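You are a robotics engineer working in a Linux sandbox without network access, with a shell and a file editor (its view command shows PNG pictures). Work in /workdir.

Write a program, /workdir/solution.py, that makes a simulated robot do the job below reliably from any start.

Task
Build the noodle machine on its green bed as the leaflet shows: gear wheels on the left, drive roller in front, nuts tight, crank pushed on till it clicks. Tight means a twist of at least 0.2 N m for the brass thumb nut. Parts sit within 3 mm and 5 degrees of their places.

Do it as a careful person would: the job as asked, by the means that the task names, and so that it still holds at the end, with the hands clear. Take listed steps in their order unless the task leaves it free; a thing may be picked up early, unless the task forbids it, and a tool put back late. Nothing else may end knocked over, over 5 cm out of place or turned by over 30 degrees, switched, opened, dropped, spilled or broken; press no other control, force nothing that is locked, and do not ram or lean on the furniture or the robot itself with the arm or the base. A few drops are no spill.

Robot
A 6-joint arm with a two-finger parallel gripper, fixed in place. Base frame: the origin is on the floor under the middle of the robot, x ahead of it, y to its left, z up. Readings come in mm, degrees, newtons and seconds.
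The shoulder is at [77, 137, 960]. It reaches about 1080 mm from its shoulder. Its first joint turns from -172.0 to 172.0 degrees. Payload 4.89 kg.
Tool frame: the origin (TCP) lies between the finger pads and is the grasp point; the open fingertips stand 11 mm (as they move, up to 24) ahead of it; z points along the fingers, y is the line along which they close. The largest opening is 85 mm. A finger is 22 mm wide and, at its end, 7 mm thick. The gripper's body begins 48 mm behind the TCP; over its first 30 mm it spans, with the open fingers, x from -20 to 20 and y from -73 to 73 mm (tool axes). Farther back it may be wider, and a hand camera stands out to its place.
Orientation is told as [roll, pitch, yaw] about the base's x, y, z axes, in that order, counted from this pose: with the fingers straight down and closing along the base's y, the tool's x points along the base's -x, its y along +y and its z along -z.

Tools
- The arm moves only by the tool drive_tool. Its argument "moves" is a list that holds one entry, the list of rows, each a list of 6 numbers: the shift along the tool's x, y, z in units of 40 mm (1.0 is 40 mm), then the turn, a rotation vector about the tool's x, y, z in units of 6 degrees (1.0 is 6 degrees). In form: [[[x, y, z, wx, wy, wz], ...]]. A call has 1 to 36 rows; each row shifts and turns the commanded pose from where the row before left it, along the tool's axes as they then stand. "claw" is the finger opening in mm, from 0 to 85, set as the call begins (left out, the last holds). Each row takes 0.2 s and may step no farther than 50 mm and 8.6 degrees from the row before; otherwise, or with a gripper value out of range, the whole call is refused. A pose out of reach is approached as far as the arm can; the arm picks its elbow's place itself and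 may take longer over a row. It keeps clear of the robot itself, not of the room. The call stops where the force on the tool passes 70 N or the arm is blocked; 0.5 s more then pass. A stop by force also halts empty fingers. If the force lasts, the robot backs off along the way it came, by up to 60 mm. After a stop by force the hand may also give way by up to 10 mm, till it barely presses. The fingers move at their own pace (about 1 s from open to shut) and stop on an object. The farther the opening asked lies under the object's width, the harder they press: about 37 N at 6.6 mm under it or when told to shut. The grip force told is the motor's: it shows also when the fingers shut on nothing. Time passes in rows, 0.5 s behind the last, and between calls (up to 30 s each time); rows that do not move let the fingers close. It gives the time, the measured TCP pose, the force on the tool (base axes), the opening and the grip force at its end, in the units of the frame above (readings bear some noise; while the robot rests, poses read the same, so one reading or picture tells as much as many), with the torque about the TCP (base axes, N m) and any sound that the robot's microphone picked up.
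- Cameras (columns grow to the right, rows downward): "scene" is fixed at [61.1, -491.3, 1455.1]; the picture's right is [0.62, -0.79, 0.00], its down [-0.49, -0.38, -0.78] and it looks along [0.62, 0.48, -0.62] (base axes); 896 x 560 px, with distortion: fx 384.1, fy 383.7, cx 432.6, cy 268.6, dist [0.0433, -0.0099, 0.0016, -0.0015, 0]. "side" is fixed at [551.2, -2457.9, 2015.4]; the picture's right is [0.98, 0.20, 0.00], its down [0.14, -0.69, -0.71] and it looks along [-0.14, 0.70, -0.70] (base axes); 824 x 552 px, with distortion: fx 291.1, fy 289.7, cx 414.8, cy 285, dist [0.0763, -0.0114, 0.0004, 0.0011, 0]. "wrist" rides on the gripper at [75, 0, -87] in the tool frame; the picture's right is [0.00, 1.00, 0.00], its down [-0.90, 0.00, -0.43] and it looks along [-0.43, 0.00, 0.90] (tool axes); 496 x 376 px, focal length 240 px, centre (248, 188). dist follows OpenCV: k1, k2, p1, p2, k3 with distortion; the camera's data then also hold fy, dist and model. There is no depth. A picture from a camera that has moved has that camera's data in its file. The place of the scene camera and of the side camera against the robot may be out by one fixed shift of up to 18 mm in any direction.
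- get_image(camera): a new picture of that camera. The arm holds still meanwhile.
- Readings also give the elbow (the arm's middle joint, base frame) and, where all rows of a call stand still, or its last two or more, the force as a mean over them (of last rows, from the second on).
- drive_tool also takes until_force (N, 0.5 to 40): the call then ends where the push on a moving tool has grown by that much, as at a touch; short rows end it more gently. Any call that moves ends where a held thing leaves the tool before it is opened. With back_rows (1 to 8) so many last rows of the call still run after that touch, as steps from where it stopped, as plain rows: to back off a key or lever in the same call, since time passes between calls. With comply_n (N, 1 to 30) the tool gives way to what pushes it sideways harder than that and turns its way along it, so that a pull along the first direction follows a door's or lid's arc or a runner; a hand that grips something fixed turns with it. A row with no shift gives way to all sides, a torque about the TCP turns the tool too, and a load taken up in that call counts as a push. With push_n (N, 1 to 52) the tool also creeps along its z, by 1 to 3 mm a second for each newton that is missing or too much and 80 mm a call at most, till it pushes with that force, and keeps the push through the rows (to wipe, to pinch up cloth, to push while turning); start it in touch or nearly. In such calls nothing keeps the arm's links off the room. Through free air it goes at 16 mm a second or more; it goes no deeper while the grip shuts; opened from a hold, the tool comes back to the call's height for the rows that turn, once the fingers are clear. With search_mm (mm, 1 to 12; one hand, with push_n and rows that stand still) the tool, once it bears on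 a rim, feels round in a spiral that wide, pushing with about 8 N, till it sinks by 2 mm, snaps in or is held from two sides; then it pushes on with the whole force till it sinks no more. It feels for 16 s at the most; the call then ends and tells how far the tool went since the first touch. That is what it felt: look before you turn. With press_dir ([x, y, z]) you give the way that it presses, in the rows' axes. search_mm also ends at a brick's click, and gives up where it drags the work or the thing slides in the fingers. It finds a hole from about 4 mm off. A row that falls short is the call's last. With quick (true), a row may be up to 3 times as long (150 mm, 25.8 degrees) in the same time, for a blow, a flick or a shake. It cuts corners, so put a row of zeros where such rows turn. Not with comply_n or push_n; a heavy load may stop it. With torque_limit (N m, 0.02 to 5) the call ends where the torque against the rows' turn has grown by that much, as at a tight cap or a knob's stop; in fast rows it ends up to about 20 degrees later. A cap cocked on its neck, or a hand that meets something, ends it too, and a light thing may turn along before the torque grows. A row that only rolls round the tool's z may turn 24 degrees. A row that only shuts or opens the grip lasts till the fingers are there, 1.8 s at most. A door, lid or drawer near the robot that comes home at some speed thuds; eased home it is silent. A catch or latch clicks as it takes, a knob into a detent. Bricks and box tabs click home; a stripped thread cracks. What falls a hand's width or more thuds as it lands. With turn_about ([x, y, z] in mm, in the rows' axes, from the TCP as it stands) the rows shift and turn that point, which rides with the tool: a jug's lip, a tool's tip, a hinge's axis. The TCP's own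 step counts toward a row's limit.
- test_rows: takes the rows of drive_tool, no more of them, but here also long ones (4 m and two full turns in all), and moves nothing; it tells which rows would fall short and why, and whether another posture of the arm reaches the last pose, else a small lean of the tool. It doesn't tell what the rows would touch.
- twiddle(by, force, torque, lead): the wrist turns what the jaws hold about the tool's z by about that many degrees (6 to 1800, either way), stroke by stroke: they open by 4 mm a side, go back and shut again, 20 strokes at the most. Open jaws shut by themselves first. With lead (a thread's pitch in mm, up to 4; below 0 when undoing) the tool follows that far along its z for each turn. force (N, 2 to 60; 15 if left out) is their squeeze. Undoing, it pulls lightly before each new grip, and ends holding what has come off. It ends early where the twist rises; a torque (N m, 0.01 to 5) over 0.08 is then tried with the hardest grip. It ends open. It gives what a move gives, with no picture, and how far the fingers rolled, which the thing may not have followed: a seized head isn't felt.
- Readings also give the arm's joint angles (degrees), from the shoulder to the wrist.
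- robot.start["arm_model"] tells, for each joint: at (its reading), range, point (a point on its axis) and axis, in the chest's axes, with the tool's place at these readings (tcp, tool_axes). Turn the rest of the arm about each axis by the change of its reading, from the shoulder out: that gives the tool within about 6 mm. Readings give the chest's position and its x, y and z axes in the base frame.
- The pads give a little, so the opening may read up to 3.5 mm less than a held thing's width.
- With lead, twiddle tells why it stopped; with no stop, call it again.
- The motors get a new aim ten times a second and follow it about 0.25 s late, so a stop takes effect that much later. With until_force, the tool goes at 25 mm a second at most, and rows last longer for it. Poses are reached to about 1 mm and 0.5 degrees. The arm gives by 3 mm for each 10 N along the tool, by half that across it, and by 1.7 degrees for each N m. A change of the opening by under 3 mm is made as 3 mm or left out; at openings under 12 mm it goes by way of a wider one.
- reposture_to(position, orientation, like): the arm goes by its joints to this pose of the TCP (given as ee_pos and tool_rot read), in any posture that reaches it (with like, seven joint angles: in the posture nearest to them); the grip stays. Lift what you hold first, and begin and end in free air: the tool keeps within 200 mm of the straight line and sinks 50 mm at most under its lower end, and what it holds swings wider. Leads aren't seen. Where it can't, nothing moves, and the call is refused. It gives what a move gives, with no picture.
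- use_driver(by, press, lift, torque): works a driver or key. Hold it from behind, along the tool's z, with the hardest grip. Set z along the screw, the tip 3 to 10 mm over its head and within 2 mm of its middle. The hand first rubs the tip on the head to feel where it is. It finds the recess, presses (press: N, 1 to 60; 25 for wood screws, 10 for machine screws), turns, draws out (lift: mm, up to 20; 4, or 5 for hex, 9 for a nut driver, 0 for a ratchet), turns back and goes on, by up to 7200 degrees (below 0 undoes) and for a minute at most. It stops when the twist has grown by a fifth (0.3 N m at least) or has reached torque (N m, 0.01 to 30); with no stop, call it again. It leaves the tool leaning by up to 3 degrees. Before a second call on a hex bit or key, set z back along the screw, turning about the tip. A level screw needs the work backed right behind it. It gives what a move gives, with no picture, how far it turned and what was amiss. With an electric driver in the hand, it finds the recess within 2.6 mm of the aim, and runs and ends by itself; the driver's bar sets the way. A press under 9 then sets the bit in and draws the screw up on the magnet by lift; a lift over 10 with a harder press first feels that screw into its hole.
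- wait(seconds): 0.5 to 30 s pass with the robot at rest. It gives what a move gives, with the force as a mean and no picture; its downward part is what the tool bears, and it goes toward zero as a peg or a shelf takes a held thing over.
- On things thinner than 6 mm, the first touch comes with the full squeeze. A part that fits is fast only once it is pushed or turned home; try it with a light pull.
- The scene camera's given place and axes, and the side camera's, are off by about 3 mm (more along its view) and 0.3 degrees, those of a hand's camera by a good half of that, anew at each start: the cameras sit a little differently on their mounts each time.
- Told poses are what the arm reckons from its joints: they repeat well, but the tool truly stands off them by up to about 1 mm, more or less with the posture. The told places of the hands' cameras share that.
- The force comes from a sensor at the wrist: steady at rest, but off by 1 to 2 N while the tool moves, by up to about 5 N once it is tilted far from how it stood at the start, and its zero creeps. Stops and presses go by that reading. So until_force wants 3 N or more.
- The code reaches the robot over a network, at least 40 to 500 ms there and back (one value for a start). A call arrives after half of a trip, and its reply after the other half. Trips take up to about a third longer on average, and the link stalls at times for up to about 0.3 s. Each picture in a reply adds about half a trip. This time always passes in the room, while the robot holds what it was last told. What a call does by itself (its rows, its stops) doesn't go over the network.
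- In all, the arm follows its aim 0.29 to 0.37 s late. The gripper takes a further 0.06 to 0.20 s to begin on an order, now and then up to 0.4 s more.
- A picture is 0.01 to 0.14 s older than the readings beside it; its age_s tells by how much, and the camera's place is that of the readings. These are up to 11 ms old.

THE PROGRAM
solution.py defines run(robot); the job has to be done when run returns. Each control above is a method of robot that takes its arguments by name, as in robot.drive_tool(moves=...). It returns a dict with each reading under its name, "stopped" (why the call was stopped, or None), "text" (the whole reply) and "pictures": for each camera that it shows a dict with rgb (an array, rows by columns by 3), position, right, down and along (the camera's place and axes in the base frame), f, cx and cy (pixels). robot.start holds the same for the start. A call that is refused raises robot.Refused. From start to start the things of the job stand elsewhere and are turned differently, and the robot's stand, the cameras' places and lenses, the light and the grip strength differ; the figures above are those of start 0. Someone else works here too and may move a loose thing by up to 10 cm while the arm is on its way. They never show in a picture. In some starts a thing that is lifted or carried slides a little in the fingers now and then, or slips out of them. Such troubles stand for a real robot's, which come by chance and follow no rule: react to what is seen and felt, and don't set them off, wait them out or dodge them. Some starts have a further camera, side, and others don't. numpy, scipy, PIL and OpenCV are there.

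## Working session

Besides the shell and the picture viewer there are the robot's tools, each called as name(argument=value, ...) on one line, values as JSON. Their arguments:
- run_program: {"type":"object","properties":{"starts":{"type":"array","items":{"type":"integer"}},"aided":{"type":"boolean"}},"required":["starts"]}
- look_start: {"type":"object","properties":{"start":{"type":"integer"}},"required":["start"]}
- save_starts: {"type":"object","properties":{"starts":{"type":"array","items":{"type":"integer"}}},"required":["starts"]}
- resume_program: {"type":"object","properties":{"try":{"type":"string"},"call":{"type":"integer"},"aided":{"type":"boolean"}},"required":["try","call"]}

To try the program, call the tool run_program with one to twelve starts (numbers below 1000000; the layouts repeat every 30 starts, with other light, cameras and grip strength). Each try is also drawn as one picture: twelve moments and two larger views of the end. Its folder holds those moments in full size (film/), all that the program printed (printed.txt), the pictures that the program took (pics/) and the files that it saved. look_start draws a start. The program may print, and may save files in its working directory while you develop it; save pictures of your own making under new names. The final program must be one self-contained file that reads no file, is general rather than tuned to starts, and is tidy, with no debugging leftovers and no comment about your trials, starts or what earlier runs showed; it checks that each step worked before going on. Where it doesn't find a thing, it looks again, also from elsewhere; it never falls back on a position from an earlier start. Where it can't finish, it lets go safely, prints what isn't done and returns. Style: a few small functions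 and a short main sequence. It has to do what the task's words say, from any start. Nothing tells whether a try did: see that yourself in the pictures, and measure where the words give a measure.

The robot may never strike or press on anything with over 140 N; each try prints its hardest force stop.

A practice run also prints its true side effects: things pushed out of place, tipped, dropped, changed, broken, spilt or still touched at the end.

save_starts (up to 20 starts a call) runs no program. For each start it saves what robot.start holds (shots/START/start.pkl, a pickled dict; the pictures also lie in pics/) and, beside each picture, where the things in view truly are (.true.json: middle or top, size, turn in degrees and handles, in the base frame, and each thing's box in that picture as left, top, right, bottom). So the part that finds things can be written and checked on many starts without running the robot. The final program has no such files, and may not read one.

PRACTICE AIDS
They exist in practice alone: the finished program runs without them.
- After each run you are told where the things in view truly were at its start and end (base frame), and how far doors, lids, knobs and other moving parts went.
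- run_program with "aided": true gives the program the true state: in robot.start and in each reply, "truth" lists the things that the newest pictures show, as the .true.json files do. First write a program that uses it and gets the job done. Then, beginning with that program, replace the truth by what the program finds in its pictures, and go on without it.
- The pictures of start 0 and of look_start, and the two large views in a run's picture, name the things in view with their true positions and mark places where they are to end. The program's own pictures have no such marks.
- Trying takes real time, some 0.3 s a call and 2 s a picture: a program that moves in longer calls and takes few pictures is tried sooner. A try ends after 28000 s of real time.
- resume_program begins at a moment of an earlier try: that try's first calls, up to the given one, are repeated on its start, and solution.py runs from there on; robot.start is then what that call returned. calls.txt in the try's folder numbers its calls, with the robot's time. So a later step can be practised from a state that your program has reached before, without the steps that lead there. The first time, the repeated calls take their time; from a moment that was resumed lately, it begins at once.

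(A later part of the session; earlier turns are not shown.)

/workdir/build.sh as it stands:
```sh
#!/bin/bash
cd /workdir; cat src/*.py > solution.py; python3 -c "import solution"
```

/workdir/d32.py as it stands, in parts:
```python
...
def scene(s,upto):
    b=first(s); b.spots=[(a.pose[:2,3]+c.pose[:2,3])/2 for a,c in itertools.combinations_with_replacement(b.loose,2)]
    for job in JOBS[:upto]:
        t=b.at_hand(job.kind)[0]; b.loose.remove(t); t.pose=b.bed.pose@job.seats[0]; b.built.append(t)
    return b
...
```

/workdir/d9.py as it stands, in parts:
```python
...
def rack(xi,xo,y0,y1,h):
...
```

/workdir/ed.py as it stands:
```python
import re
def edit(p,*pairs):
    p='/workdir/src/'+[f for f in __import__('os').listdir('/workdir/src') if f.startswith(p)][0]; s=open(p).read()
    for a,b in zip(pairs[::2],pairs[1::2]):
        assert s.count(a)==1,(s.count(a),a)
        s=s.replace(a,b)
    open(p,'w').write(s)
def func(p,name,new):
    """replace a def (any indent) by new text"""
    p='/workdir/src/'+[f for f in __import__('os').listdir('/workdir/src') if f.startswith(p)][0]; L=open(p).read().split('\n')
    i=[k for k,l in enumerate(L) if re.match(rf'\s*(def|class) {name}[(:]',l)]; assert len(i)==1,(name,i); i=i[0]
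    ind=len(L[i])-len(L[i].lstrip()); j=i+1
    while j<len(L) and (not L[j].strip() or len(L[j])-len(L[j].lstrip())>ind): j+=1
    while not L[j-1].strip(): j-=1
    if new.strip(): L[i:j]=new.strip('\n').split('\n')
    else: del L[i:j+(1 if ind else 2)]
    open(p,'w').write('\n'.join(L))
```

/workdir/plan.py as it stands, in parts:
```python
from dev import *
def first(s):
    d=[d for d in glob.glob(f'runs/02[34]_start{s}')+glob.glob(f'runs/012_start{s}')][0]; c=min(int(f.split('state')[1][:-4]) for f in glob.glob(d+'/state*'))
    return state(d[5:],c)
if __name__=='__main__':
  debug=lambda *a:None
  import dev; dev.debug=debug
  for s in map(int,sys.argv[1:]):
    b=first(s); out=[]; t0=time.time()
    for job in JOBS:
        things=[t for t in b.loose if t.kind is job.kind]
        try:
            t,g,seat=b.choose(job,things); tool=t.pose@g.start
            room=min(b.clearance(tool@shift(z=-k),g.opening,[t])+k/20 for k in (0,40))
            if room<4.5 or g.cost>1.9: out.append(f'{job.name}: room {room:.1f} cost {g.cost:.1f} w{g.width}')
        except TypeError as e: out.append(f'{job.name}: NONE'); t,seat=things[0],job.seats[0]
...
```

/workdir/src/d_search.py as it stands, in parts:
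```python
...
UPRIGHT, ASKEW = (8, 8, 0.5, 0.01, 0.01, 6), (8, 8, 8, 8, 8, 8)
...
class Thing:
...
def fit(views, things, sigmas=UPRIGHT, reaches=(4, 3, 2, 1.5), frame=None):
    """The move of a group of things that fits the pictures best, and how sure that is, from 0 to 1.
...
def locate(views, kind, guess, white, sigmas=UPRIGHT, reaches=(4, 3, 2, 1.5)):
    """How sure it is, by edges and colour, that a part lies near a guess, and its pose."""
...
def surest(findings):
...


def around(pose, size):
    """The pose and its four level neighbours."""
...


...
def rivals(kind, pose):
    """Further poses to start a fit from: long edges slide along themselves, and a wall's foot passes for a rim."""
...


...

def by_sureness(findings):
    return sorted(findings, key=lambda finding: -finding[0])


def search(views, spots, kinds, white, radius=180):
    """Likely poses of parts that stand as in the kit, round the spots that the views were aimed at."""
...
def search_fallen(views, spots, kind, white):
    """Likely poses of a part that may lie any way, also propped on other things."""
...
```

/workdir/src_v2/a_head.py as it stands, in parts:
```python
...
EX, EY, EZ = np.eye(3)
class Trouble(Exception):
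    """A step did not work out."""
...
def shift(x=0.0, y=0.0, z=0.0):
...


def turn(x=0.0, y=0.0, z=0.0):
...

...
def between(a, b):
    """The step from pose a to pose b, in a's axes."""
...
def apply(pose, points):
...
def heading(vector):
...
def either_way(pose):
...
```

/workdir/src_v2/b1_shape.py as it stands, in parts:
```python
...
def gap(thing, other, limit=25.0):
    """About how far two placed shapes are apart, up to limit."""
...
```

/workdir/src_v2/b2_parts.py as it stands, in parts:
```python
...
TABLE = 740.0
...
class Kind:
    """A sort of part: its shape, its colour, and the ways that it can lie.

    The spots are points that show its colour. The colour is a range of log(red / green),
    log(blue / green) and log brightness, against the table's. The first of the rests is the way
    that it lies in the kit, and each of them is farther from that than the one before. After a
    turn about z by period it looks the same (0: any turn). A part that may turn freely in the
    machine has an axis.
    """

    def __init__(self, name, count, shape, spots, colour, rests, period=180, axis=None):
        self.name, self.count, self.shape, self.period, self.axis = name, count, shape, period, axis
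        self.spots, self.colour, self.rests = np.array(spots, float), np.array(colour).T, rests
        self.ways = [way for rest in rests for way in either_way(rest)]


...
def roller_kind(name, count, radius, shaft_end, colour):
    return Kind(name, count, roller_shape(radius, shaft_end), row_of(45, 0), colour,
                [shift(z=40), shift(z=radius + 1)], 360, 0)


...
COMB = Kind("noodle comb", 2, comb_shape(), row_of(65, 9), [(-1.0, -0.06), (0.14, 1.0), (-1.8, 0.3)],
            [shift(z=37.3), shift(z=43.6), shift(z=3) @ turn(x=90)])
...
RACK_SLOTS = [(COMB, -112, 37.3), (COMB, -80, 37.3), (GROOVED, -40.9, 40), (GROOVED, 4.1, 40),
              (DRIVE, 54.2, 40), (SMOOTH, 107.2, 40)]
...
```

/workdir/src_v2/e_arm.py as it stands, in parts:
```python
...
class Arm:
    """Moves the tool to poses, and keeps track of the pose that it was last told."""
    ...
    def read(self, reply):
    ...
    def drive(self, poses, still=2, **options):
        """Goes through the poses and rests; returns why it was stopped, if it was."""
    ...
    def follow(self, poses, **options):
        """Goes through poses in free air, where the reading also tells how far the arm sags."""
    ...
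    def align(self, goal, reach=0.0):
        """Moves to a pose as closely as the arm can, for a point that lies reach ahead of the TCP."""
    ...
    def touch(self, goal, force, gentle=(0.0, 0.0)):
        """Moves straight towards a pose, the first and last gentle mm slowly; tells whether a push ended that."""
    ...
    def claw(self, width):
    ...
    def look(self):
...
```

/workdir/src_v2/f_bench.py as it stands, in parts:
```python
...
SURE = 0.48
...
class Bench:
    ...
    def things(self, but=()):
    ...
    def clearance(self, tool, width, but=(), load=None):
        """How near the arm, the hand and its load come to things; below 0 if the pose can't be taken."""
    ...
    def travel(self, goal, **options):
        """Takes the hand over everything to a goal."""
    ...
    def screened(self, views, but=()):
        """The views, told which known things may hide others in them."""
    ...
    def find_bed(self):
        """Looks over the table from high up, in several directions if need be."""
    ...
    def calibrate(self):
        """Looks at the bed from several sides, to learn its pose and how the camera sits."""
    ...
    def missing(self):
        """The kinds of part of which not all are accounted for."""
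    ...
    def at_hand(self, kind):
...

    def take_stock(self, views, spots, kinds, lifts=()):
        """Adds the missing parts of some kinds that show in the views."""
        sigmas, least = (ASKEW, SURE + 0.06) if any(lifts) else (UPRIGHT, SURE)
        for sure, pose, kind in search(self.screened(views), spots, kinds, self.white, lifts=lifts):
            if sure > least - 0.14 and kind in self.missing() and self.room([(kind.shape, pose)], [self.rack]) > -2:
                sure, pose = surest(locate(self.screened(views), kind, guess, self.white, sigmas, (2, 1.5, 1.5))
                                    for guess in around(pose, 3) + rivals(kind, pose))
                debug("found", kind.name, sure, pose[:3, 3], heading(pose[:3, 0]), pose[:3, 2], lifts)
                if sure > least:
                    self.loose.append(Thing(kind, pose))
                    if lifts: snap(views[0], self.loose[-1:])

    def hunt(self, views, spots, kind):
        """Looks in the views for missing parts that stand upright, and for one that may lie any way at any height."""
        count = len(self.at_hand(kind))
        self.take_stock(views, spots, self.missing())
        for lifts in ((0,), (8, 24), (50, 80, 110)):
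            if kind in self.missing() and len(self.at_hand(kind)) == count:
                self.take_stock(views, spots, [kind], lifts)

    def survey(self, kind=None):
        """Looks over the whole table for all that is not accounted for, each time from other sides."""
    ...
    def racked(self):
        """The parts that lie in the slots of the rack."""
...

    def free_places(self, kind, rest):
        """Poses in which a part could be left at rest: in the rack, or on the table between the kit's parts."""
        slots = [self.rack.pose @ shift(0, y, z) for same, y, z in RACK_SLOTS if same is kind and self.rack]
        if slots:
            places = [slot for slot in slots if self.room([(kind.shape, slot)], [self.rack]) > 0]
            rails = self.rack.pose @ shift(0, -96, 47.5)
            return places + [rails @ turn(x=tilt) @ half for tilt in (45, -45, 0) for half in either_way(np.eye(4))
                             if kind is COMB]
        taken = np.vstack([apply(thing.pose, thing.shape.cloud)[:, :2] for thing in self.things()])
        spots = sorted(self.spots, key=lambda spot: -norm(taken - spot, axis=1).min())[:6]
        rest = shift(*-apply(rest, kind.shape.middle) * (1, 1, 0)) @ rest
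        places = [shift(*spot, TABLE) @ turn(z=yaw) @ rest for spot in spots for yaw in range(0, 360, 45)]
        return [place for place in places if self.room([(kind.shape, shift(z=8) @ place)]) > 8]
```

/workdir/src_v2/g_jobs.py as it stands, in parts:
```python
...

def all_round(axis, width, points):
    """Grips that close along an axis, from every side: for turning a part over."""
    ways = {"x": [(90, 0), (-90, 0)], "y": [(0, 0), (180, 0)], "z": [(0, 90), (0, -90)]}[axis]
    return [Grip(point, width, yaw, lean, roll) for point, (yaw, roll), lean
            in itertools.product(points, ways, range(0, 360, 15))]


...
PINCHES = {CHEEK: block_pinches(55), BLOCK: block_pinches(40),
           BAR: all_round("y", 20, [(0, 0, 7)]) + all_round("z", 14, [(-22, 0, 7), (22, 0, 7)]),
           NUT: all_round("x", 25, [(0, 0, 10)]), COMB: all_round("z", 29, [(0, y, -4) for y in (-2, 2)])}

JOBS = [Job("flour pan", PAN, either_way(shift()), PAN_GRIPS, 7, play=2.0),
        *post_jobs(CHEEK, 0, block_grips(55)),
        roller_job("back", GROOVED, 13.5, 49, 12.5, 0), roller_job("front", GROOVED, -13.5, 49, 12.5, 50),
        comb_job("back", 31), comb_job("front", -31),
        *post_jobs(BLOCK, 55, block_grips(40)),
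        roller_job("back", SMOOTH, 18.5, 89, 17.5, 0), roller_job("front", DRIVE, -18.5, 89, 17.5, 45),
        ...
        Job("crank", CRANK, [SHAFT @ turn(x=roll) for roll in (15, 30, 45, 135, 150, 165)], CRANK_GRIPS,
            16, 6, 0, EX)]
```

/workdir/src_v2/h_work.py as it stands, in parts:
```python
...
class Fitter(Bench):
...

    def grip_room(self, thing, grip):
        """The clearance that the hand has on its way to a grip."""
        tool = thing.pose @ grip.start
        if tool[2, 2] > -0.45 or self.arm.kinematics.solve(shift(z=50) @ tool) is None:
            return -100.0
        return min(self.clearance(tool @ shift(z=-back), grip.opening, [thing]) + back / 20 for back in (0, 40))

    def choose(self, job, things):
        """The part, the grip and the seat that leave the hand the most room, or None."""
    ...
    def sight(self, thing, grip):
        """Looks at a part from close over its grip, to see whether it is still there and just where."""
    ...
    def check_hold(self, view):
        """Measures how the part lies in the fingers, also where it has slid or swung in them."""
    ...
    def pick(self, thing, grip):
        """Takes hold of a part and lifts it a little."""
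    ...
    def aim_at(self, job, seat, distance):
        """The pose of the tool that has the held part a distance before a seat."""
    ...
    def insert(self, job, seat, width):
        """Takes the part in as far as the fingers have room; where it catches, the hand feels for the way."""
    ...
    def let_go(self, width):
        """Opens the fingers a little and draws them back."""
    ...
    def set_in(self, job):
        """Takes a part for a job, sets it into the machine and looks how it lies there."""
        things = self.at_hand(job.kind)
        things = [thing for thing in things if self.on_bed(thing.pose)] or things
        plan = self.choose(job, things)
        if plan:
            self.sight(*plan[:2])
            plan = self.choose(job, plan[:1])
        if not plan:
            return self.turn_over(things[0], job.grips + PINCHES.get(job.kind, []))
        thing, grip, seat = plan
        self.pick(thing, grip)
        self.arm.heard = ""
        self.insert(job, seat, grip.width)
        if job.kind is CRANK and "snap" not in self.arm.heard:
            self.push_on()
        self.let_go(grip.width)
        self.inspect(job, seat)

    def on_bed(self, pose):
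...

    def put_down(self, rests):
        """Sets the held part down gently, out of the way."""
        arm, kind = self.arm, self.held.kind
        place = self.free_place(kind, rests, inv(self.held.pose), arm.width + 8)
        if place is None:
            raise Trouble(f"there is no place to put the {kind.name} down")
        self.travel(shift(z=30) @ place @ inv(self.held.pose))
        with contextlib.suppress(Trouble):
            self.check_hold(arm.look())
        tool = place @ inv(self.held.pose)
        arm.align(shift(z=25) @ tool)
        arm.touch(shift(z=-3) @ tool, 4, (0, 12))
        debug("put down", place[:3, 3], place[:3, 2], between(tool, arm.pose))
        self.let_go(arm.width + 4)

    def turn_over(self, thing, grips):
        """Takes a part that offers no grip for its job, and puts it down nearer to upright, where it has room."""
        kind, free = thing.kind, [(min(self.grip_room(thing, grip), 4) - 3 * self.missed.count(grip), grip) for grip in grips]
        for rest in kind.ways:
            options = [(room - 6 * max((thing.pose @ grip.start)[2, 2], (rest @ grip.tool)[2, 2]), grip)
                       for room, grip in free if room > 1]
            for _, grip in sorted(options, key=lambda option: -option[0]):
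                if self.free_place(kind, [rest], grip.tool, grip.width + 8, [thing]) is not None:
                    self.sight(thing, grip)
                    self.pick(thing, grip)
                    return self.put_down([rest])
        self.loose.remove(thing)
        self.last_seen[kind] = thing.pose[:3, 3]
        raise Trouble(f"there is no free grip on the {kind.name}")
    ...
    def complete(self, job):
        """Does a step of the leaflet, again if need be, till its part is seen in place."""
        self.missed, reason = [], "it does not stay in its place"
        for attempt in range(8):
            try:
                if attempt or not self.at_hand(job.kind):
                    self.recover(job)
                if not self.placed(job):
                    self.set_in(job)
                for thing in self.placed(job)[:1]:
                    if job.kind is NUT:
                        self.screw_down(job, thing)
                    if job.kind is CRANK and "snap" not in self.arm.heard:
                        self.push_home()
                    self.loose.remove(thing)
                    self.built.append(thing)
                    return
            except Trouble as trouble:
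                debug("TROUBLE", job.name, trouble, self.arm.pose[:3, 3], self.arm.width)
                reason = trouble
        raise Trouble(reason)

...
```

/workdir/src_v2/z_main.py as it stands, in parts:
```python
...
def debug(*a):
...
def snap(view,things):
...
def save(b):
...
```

View /workdir/v/a.png

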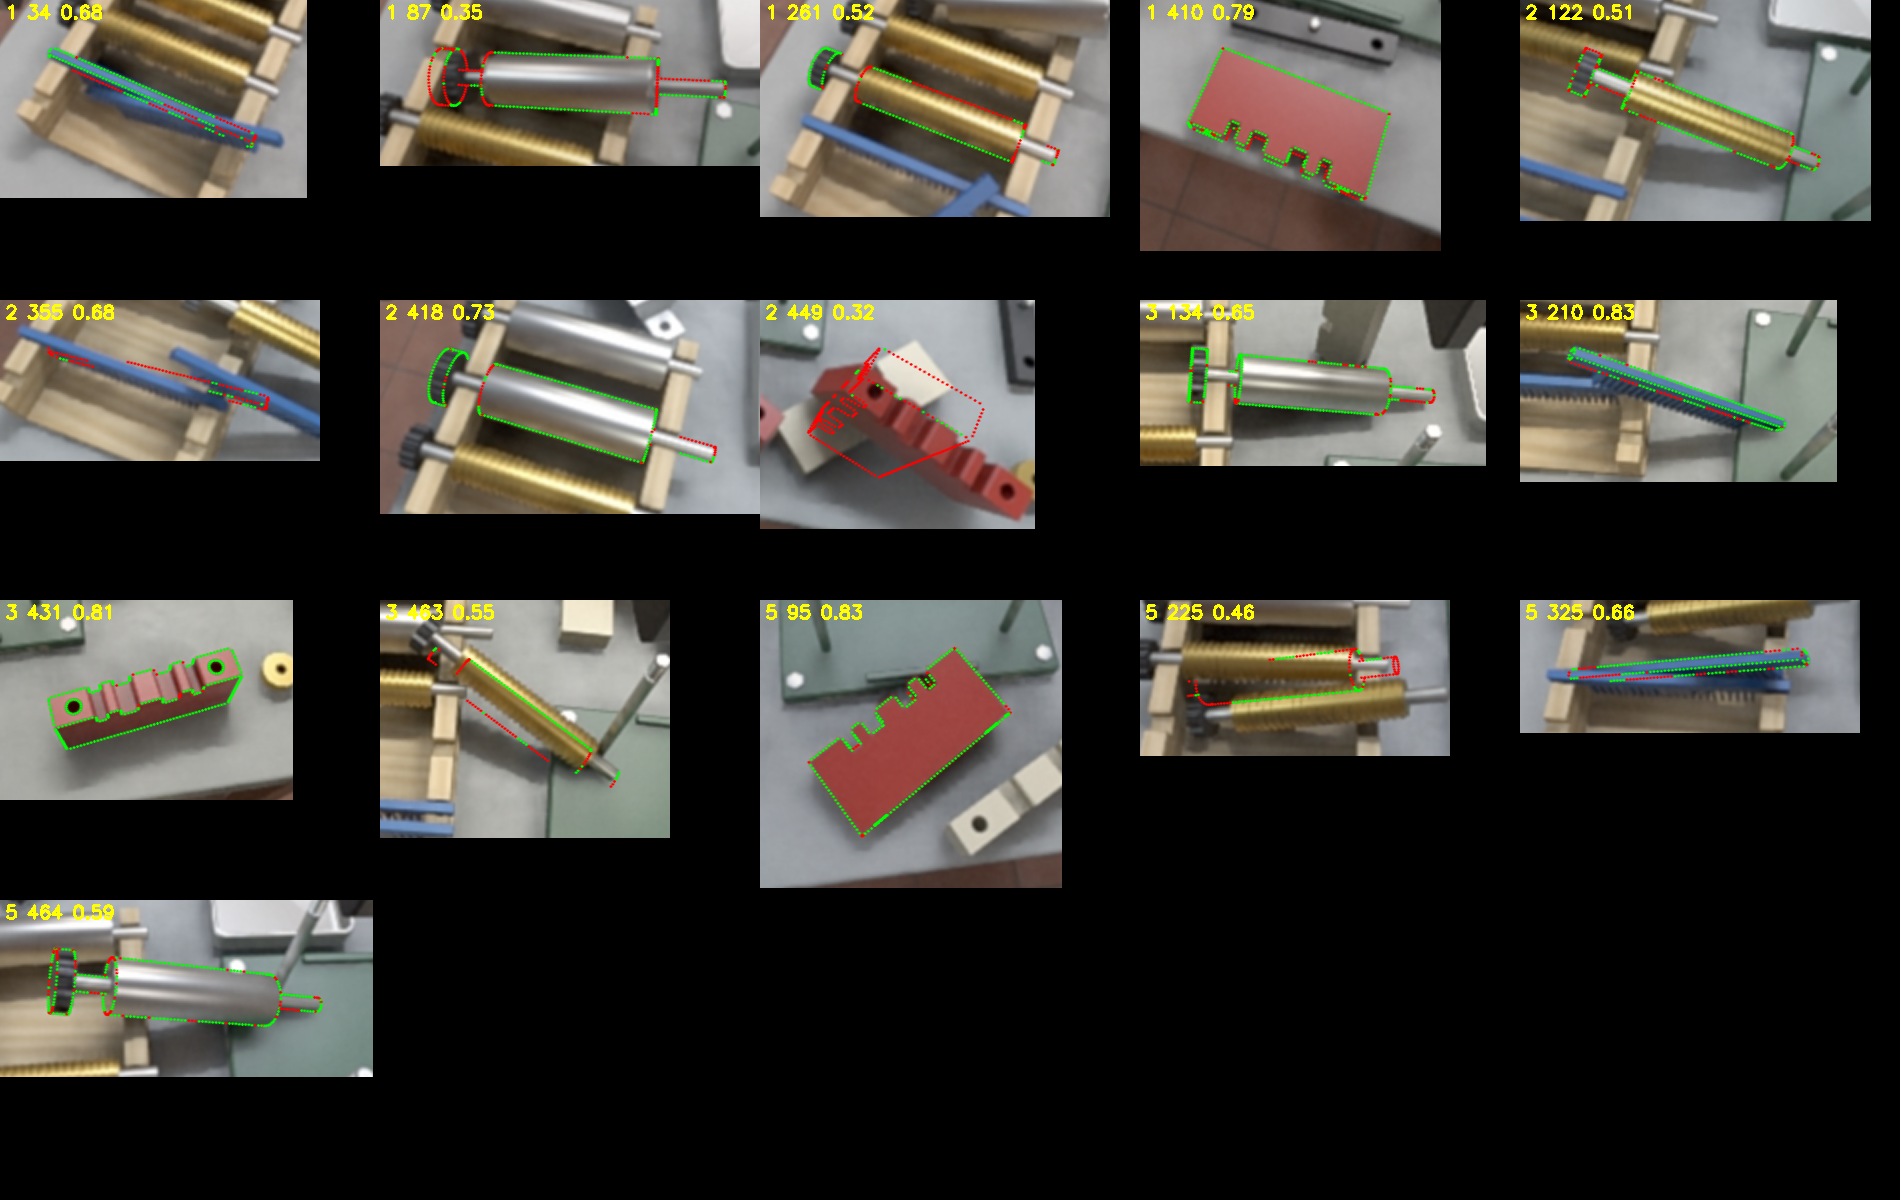

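```bash
cd /workdir && cat > /tmp/e7.py <<'EOF'
import sys; sys.path.insert(0,'/workdir')
from ed import *
func('f_','take_stock','''
    def take_stock(self, views, findings, sigmas):
        """Adds the findings of missing parts that stand clear of other things and bear a closer fit."""
        for sure, pose, kind in findings:
            least = SURE * kind.clarity
            if sure > 0.7 * least and kind in self.missing() and self.is_clear(kind, pose):
                closer = [locate(self.screened(views), kind, guess, self.white, sigmas, (2, 1.5, 1.5))
                          for guess in around(pose, 3) + rivals(kind, pose)]
                sure, pose = surest(finding for finding in closer if self.is_clear(kind, finding[1]))
                debug("found", kind.name, sure, *([pose[:3, 3], heading(pose[:3, 0]), pose[2, :3]] if sure else []))
                if sure > least:
                    self.loose.append(Thing(kind, pose))
                    if sigmas is ASKEW: snap(views[0], self.loose[-1:])

    def is_clear(self, kind, pose):
        return self.room([(kind.shape, pose)], [self.rack]) > -3
''')
func('f_','hunt','''
    def hunt(self, views, spots, kind):
        """Looks in the views for missing parts that stand as in the kit, and for one of a kind that may have fallen."""
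        count = len(self.at_hand(kind))
        self.take_stock(views, search(self.screened(views), spots, self.missing(), self.white), UPRIGHT)
        if kind in self.missing() and len(self.at_hand(kind)) == count:
            findings = search_fallen(self.screened(views), spots, kind, self.white)
            self.take_stock(views, [finding for finding in findings if self.is_clear(kind, finding[1])][:5], ASKEW)
''')
func('f_','free_places','''
    def open_spots(self):
        """Clear spots on the table between the places of the kit's parts, the roomiest first."""
        taken, spots = np.vstack([apply(thing.pose, thing.shape.cloud)[:, :2] for thing in self.things()]), []
        for room, spot in by_sureness((norm(taken - spot, axis=1).min(), spot) for spot in self.spots):
            if room > 22 and all(norm(spot - other) > 30 for other in spots):
                spots.append(spot)
        return spots[:14]

    def free_places(self, kind, rest):
        """Poses in which a part could be left: in the rack, on its rails (a comb rights itself there), or at rest."""
        slots = [self.rack.pose @ shift(0, y, z) for same, y, z in RACK_SLOTS if same is kind and self.rack]
        if kind is COMB:
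            slots += [self.rack.pose @ shift(0, y, 47.5) @ turn(x=tilt) for tilt in (45, -45) for y in (-18, -60, -96)]
        if slots:
            return [place for slot in slots for place in either_way(slot) if self.is_clear(kind, place)]
        rest = shift(*-apply(rest, kind.shape.middle) * (1, 1, 0)) @ rest
        places = [shift(*spot, TABLE) @ turn(z=yaw) @ rest for spot in self.open_spots() for yaw in range(0, 360, 30)]
        return (place for place in places if self.room([(kind.shape, shift(z=8) @ place)]) > 8)
''')
edit('f_','by_sureness((norm(taken','best_first((norm(taken')
s=open('/workdir/src/d_search.py').read().replace('by_sureness','best_first'); open('/workdir/src/d_search.py','w').write(s)
edit('b2','rests, period=180, axis=None):','rests, period=180, axis=None, clarity=1.0):',
'''        self.ways = [way for rest in rests for way in either_way(rest)]
''','''        self.ways = [rest @ turn(z=spin) for rest in rests for spin in range(0, 360, 180 if period else 30)]
        self.clarity = clarity
''','''machine has an axis.''','''machine has an axis. The clarity says how well its edges show.''',
'[shift(z=40), shift(z=radius + 1)], 360, 0)','[shift(z=40), shift(z=radius + 1)], 360, 0, 0.8)')
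func('h_','free_place','''
    def free_place(self, kind, rest, tool, width, but=()):
        """A place at which a part that is held in some way can be left at rest, and taken on from; or None."""
        onward = onward_grips(kind, rest)
        for place in self.free_places(kind, rest) if kind is COMB or is_steep(rest @ tool) else ():
            if (place @ tool)[2, 2] < -0.6 and all(
                    self.clearance(place @ tool @ shift(z=-back), width, but) > 2 + back / 8 for back in (0, 40)):
                if kind is COMB or any(self.grip_room(Thing(kind, place), grip, but) > 4 for grip in onward):
                    return place
        return None
''')
func('h_','put_down','''
    def put_down(self, rests):
        """Sets the held part down gently, out of the way, in the first of the rests that there is room for."""
        arm, kind = self.arm, self.held.kind
        places = (self.free_place(kind, rest, inv(self.held.pose), arm.width + 8) for rest in rests)
        place = next((place for place in places if place is not None), None)
        if place is None:
            raise Trouble(f"there is no place to put the {kind.name} down")
        self.travel(shift(z=30) @ place @ inv(self.held.pose))
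        with contextlib.suppress(Trouble):
            self.check_hold(arm.look())
        tool = place @ inv(self.held.pose)
        arm.align(shift(z=25) @ tool)
        arm.touch(shift(z=-3) @ tool, 4, (0, 12))
        debug("put down", place[:3, 3], place[2, :3], between(tool, arm.pose))
        self.let_go(arm.width + 4)

    def regrip(self, thing):
        """A grip by which a part can be put down as near to upright as may be, or None."""
        rooms = [(min(self.grip_room(thing, grip), 4) - 3 * self.missed.count(grip), grip) for grip in GRIPS[thing.kind]]
        for rest in thing.kind.ways:
            options = [(room - 6 * max((thing.pose @ grip.start)[2, 2], (rest @ grip.tool)[2, 2]), grip)
                       for room, grip in rooms if room > 1 and (thing.kind is COMB or is_steep(rest @ grip.tool))]
            for _, grip in best_first(options)[:4]:
                if self.free_place(thing.kind, rest, grip.tool, grip.width + 8, [thing]) is not None:
                    return grip
        return None
''')
func('h_','turn_over','''
    def turn_over(self, thing):
        """Lays a part that offers no grip for its job down in a better way, or else clears a neighbour away."""
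        gaps = [(-gap((thing.shape, thing.pose), (other.shape, other.pose), 50), other)
                for other in self.loose if other not in (thing, *self.racked())]
        for part in [thing] + [other for nearness, other in best_first(gaps)[:2] if nearness > -50]:
            grip = self.regrip(part)
            debug("turn over", part.kind.name, part.pose[:3, 3], part.pose[2, :3], grip and grip.width)
            if grip:
                self.sight(part, grip)
                self.pick(part, grip)
                return self.put_down(part.kind.ways)
        self.loose.remove(thing)
        self.last_seen[thing.kind] = thing.pose[:3, 3]
        raise Trouble(f"there is no free grip on the {thing.kind.name}")
''')
edit('h_','self.turn_over(things[0], job.grips + PINCHES.get(job.kind, []))','self.turn_over(things[0])',
'def grip_room(self, thing, grip):','def grip_room(self, thing, grip, but=()):','grip.opening, [thing]) + back / 20','grip.opening, [thing, *but]) + back / 20',
'for attempt in range(8):','for attempt in range(10):')
edit('g_','''def all_round(axis, width, points):
    """Grips that close along an axis, from every side: for turning a part over."""
    ways = {"x": [(90, 0), (-90, 0)], "y": [(0, 0), (180, 0)], "z": [(0, 90), (0, -90)]}[axis]
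''','''def all_round(axis, width, points):
    """Grips that close along y, z or any level axis, from every side: for turning a part over."""
    ways = {"y": [(0, 0), (180, 0)], "z": [(0, 90), (0, -90)], "any": [(yaw, 0) for yaw in range(0, 360, 30)]}[axis]
''','''NUT: all_round("x", 25, [(0, 0, 10)]), COMB''','''NUT: all_round("any", 25, [(0, 0, 10)]), COMB''',
'''            16, 6, 0, EX)]
''','''            16, 6, 0, EX)]
GRIPS = {job.kind: job.grips + PINCHES.get(job.kind, []) for job in JOBS}


def is_steep(tool):
    """Whether the fingers point down and close about level, as they must on the table."""
    return tool[2, 2] < -0.6 and abs(tool[2, 1]) < 0.45


def onward_grips(kind, rest):
    """The grips by which a part at rest can be taken to the machine, or turned nearer to upright."""
    ways = kind.ways[:[way is rest for way in kind.ways].index(True)]
    better = [way for way in ways if way[2, 3] != rest[2, 3] or way[2, 2] != rest[2, 2]]
    grips = [grip for grip in GRIPS[kind] if is_steep(rest @ grip.tool)]
    turning = [grip for grip in grips if any(is_steep(way @ grip.tool) for way in better)]
    return (turning or grips)[:12]
''')
edit('g_','''    ways = kind.ways[:[way is rest for way in kind.ways].index(True)]
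    better = [way for way in ways if way[2, 3] != rest[2, 3] or way[2, 2] != rest[2, 2]]
''','''    better = list(itertools.takewhile(lambda way: abs(way[2, 3] - rest[2, 3]) + abs(way[2, 2] - rest[2, 2]) > 0.01,
                                      kind.ways))
''')
EOF
python3 /tmp/e7.py; ./build.sh; cat > d35.py <<'EOF'
# offline: lay a part in each of its rests at random open spots and follow the regrasp plans
from d32 import *
rng=np.random.default_rng(1)
for s,upto in ((2,1),(1,1),(3,7),(5,7),(4,11),(6,13),(7,13),(8,5),(9,17),(10,18),(11,9)):
    job=JOBS[upto]; kind=job.kind
    for rest in kind.rests[1:]:
        b=scene(s,upto); t=b.at_hand(kind)[0]; b.loose.remove(t); t0=time.time()
        for _ in range(200):
            p=shift(*b.spots[rng.integers(len(b.spots))],TABLE)@turn(z=rng.uniform(0,360))@rest
            if b.room([(kind.shape,shift(z=8)@p)])>3: break
        t.pose=p; b.loose.append(t); out=[]
        for step in range(5):
            if b.choose(job,[t]): out.append('OK'); break
            gaps=[(-gap((t.shape,t.pose),(o.shape,o.pose),50),o) for o in b.loose if o not in (t,*b.racked())]
            for part in [t]+[o for n,o in best_first(gaps)[:2] if n>-50]:
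                g=b.regrip(part)
                if g: break
            if not g: out.append('STUCK'); break
            b.loose.remove(part)
            pl=next(x for x in (b.free_place(part.kind,r,g.tool,g.width+8) for r in part.kind.ways) if x is not None)
            if part.kind is COMB: pl=shift(*pl[:2,3],TABLE+43.6)@turn(z=heading(pl[:3,0]))
            part.pose=pl; b.loose.append(part); out.append((part.kind.name[-5:] if part is not t else '')+str(pl[2,:3].round().astype(int)))
        print(s,kind.name,rest[2,:3].round(),round(time.time()-t0),out,flush=True)
EOF
timeout 570 python3 d35.py
```

```text
2 side cheek [-1.  0.  0.] 1 ['[-1  0  0]', '[0 0 1]', 'OK']
2 side cheek [0. 1. 0.] 1 ['[-1  0  0]', '[0 0 1]', 'OK']
2 side cheek [ 0.  0. -1.] 1 ['[-1  0  0]', '[0 0 1]', 'OK']
1 side cheek [-1.  0.  0.] 1 ['[0 0 1]', 'OK']
1 side cheek [0. 1. 0.] 2 ['[0 1 0]', '[1 0 0]', '[0 0 1]', 'OK']
1 side cheek [ 0.  0. -1.] 1 ['[ 0  0 -1]', '[1 0 0]', '[0 0 1]', 'OK']
3 bearing block [-1.  0.  0.] 1 ['[-1  0  0]', 'OK']
3 bearing block [0. 1. 0.] 1 ['[0 1 0]', '[-1  0  0]', '[0 0 1]', 'OK']
3 bearing block [ 0.  0. -1.] 1 ['[1 0 0]', 'OK']
5 bearing block [-1.  0.  0.] 0 ['[0 0 1]', 'OK']
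5 bearing block [0. 1. 0.] 1 ['[1 0 0]', 'OK']
5 bearing block [ 0.  0. -1.] 1 ['[ 0  0 -1]', '[-1  0  0]', 'OK']
4 top bar [-1.  0.  0.] 2 ['OK']
4 top bar [0. 1. 0.] 7 ['[-1  0  0]', '[0 0 1]', 'OK']
6 brass thumb nut [0. 1. 0.] 1 ['[0 0 1]', 'OK']
6 brass thumb nut [ 0.  0. -1.] 2 ['[0 1 0]', '[0 0 1]', 'OK']
7 brass thumb nut [0. 1. 0.] 2 ['[0 1 0]', '[0 0 1]', 'OK']
7 brass thumb nut [ 0.  0. -1.] 2 ['[0 1 0]', '[0 0 1]', 'OK']
8 noodle comb [0. 0. 1.] 1 ['OK']
8 noodle comb [0. 1. 0.] 1 ['[0 0 1]', 'STUCK']
9 dough hopper [0. 1. 0.] 0 ['OK']
9 dough hopper [ 0.  0. -1.] 0 ['STUCK']
10 crank [ 0.  0. -1.] 2 ['OK']
11 short smooth roller [0. 0. 1.] 3 ['p bar[0 0 1]', 'p bar[0 0 1]', 'p bar[0 0 1]', 'p bar[0 0 1]', 'p bar[0 0 1]']
```

```bash
cd /workdir && cat > d36.py <<'EOF'
from d32 import *
rng=np.random.default_rng(1)
for s in (8,1,2,3):
    b=scene(s,5); t=b.at_hand(COMB)[0]; job=JOBS[5]
    for y in (-18,-60,-96):
        t.pose=b.rack.pose@shift(0,y,43.6); print(s,y,[round(b.grip_room(t,g),1) for g in job.grips],bool(b.choose(job,[t])),end=' | ')
    print()
for s in (11,1,2,3):
  for k in (3,9):
    b=scene(s,k); job=JOBS[k]; t=b.at_hand(job.kind)[0]; b.loose.remove(t); o=[]
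    for _ in range(300):
        p=shift(*b.spots[rng.integers(len(b.spots))],TABLE)@turn(z=rng.uniform(0,360))@job.kind.rests[1]
        if b.room([(job.kind.shape,shift(z=8)@p)])>3:
            t.pose=p; o.append((round(max(b.grip_room(t,g) for g in job.grips)),bool(b.choose(job,[t]))))
            if len(o)>6: break
    print(s,job.name,o)
EOF
python3 d36.py
```

```text
8 -18 [np.float64(25.0), np.float64(25.0)] True | 8 -60 [np.float64(3.1), np.float64(3.1)] True | 8 -96 [np.float64(-1.0), np.float64(-1.0)] False | 
1 -18 [np.float64(25.0), np.float64(25.0)] True | 1 -60 [np.float64(3.0), np.float64(3.0)] True | 1 -96 [np.float64(-0.9), np.float64(-0.9)] False | 
2 -18 [25.0, 25.0] True | 2 -60 [np.float64(3.0), np.float64(3.1)] True | 2 -96 [np.float64(-1.0), np.float64(-1.0)] False | 
3 -18 [25.0, 25.0] True | 3 -60 [np.float64(3.0), np.float64(3.0)] True | 3 -96 [np.float64(-1.0), np.float64(-1.0)] False | 
11 back grooved roller [(-100, False), (0, False), (14, True), (3, True), (7, True), (12, True), (14, True)]
11 back short smooth roller [(-100, False), (-100, False), (19, True), (12, True), (19, True), (19, True), (19, True)]
1 back grooved roller [(8, True), (-7, False), (12, True), (14, True), (14, True), (8, True), (14, True)]
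1 back short smooth roller [(2, True), (16, True), (7, True), (9, True), (17, True), (15, True), (19, True)]
2 back grooved roller [(-100, False), (14, True), (-100, False), (-2, False), (4, True), (14, True), (1, True)]
2 back short smooth roller [(-1, False), (19, True), (1, False), (2, True), (4, True), (5, True), (8, True)]
3 back grooved roller [(14, True), (14, True), (14, True), (13, True), (14, True), (0, False), (14, True)]
3 back short smooth roller [(-8, False), (12, True), (-100, False), (19, True), (19, True), (-100, False), (19, True)]
```

```bash
cd /workdir && cat > d37.py <<'EOF'
from d32 import *
for s in (8,1,2,3):
  for k in (5,6):
    b=scene(s,k); t=b.at_hand(COMB)[0]; b.loose.remove(t)
    G=[g for g in PINCHES[COMB] if (COMB.rests[2]@g.tool)[2,2]<-0.99]
    for tilt in (45,55):
      print(s,k,tilt,[(y,[round(min(b.clearance(p@g.tool@shift(z=-q),37)-q/8 for q in (0,40))) for g in G for sg in (1,-1) for p in either_way(b.rack.pose@shift(0,y,47.5)@turn(x=sg*tilt)) if (p@g.tool)[2,2]<-.6],b.is_clear(COMB,b.rack.pose@shift(0,y,47.5)@turn(x=tilt))) for y in (-60,-18,20)])
EOF
python3 d37.py
```

```text
8 5 45 [(-60, [-1, -2, -1, -2, 1, -2, 1, -2], np.True_), (-18, [-15, -4, -15, -4, -12, 0, -12, 0], np.True_), (20, [-16, 3, -16, 3, -17, 4, -17, 4], np.True_)]
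8 5 55 [(-60, [5, -2, 5, -2, 5, -2, 5, -2], np.True_), (-18, [-3, 7, -3, 7, 0, 9, 0, 9], np.True_), (20, [-16, 5, -16, 5, -15, 5, -15, 5], np.True_)]
8 6 45 [(-60, [-1, 20, -1, 20, 1, 20, 1, 20], np.True_), (-18, [-15, 15, -15, 15, -12, 16, -12, 16], np.True_), (20, [-16, 3, -16, 3, -17, 6, -17, 6], np.True_)]
8 6 55 [(-60, [16, 20, 16, 20, 18, 20, 18, 20], np.True_), (-18, [-3, 17, -3, 17, 0, 20, 0, 20], np.True_), (20, [-16, 5, -16, 5, -15, 5, -15, 5], np.True_)]
1 5 45 [(-60, [-1, -2, -1, -2, 1, -2, 1, -2], np.True_), (-18, [-15, -4, -15, -4, -12, 0, -12, 0], np.True_), (20, [-16, 3, -16, 3, -17, 4, -17, 4], np.True_)]
1 5 55 [(-60, [5, -2, 5, -2, 5, -2, 5, -2], np.True_), (-18, [-3, 7, -3, 7, 0, 9, 0, 9], np.True_), (20, [-16, 5, -16, 5, -15, 5, -15, 5], np.True_)]
1 6 45 [(-60, [-1, 20, -1, 20, 1, 20, 1, 20], np.True_), (-18, [-15, 15, -15, 15, -12, 16, -12, 16], np.True_), (20, [-16, 6, -16, 6, -17, 7, -17, 7], np.True_)]
1 6 55 [(-60, [16, 20, 16, 20, 18, 20, 18, 20], np.True_), (-18, [-3, 17, -3, 17, 0, 20, 0, 20], np.True_), (20, [-16, 5, -16, 5, -15, 5, -15, 5], np.True_)]
2 5 45 [(-60, [-105, -2, -105, -2, -105, -2, -105, -2], np.True_), (-18, [-105, -4, -105, -4, -105, 0, -105, 0], True), (20, [-105, 3, -105, 3, -105, 4, -105, 4], np.True_)]
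2 5 55 [(-60, [5, -2, 5, -2, 5, -2, 5, -2], np.True_), (-18, [-105, 7, -105, 7, -105, 9, -105, 9], True), (20, [-105, 5, -105, 5, -105, 5, -105, 5], np.True_)]
2 6 45 [(-60, [-105, 20, -105, 20, -105, 20, -105, 20], True), (-18, [-105, 15, -105, 15, -105, 16, -105, 16], True), (20, [-105, 6, -105, 6, -105, 7, -105, 7], np.True_)]
2 6 55 [(-60, [16, 20, 16, 20, 18, 20, 18, 20], True), (-18, [-105, 17, -105, 17, -105, 20, -105, 20], True), (20, [-105, 5, -105, 5, -105, 5, -105, 5], np.True_)]
3 5 45 [(-60, [-105, -2, -105, -2, -105, -2, -105, -2], np.True_), (-18, [-105, -4, -105, -4, -105, 0, -105, 0], True), (20, [-105, -23, -105, -23, -105, -20, -105, -20], np.True_)]
3 5 55 [(-60, [-105, -2, -105, -2, -105, -2, -105, -2], np.True_), (-18, [-105, 7, -105, 7, -105, 9, -105, 9], True), (20, [-105, 5, -105, 5, -105, 5, -105, 5], np.True_)]
3 6 45 [(-60, [-105, 20, -105, 20, -105, 20, -105, 20], np.True_), (-18, [-105, 7, -105, 7, -105, 10, -105, 10], True), (20, [-105, -23, -105, -23, -105, -20, -105, -20], np.True_)]
3 6 55 [(-60, [-105, 20, -105, 20, -105, 20, -105, 20], np.True_), (-18, [-105, 17, -105, 17, -105, 20, -105, 20], True), (20, [-105, 5, -105, 5, -105, 5, -105, 5], np.True_)]
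```

```bash
cd /workdir && python3 - <<'EOF'
from ed import *
edit('f_','for tilt in (45, -45) for y in (-18, -60, -96)]','for y in (-18, -60, 20) for tilt in (54, -54)]')
EOF
cat > exp_drop2.py <<'EOF'
class Dropper(Fitter):
    def bring(b,job,seat):
        if job in b.drops:
            b.drops.remove(job); goal=b.aim_at(job,seat,job.entry+13); arm=b.arm
            route=max((b.route(goal,x,arm.width) for x in (0,80,-80)),key=lambda r:min(r[0],10))[1]; corners=[arm.aim,*route]
            way=[p for a,c in zip(corners,corners[1:]) if b.far(a,c) for p in b.wp(a,c,38)]
            k=min(b.rng.integers(5,11),len(way)-2); arm.follow(way[:k]); w=arm.width; arm.grasp=0.0
            arm.drive(way[k:k+2],claw=min(85,w+14)); arm.claw(0)
            b.dbg('DROPPED',job.name,(arm.pose@b.held.pose)[:3,3],arm.width,'on bed' if b.on_bed(arm.pose@b.held.pose) else '')
            raise b.T('a part has slipped out of the fingers')
        b.base.bring(b,job,seat)
b=Dropper(Arm(robot)); b.start=robot.start; b.base=Fitter; b.T=Trouble; b.dbg=debug; b.wp=waypoints; b.far=lambda a,c:norm(between(a,c))>0.05
b.find_bed(); b.calibrate(); b.survey(); save(b)
b.rng=np.random.default_rng(int(abs(b.arm.correction[0,3])*1e6))
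b.drops=[JOBS[i] for i in b.rng.choice(19,5,replace=False)]; debug('NOTE drops',[j.name for j in JOBS if j in b.drops])
for job in JOBS:
    debug('=====',job.name); b.complete(job); save(b)
debug('ALL DONE'); print('ALL DONE')
EOF
cp exp_drop2.py exp.py; ./build.sh
```

```text
(no output)
```

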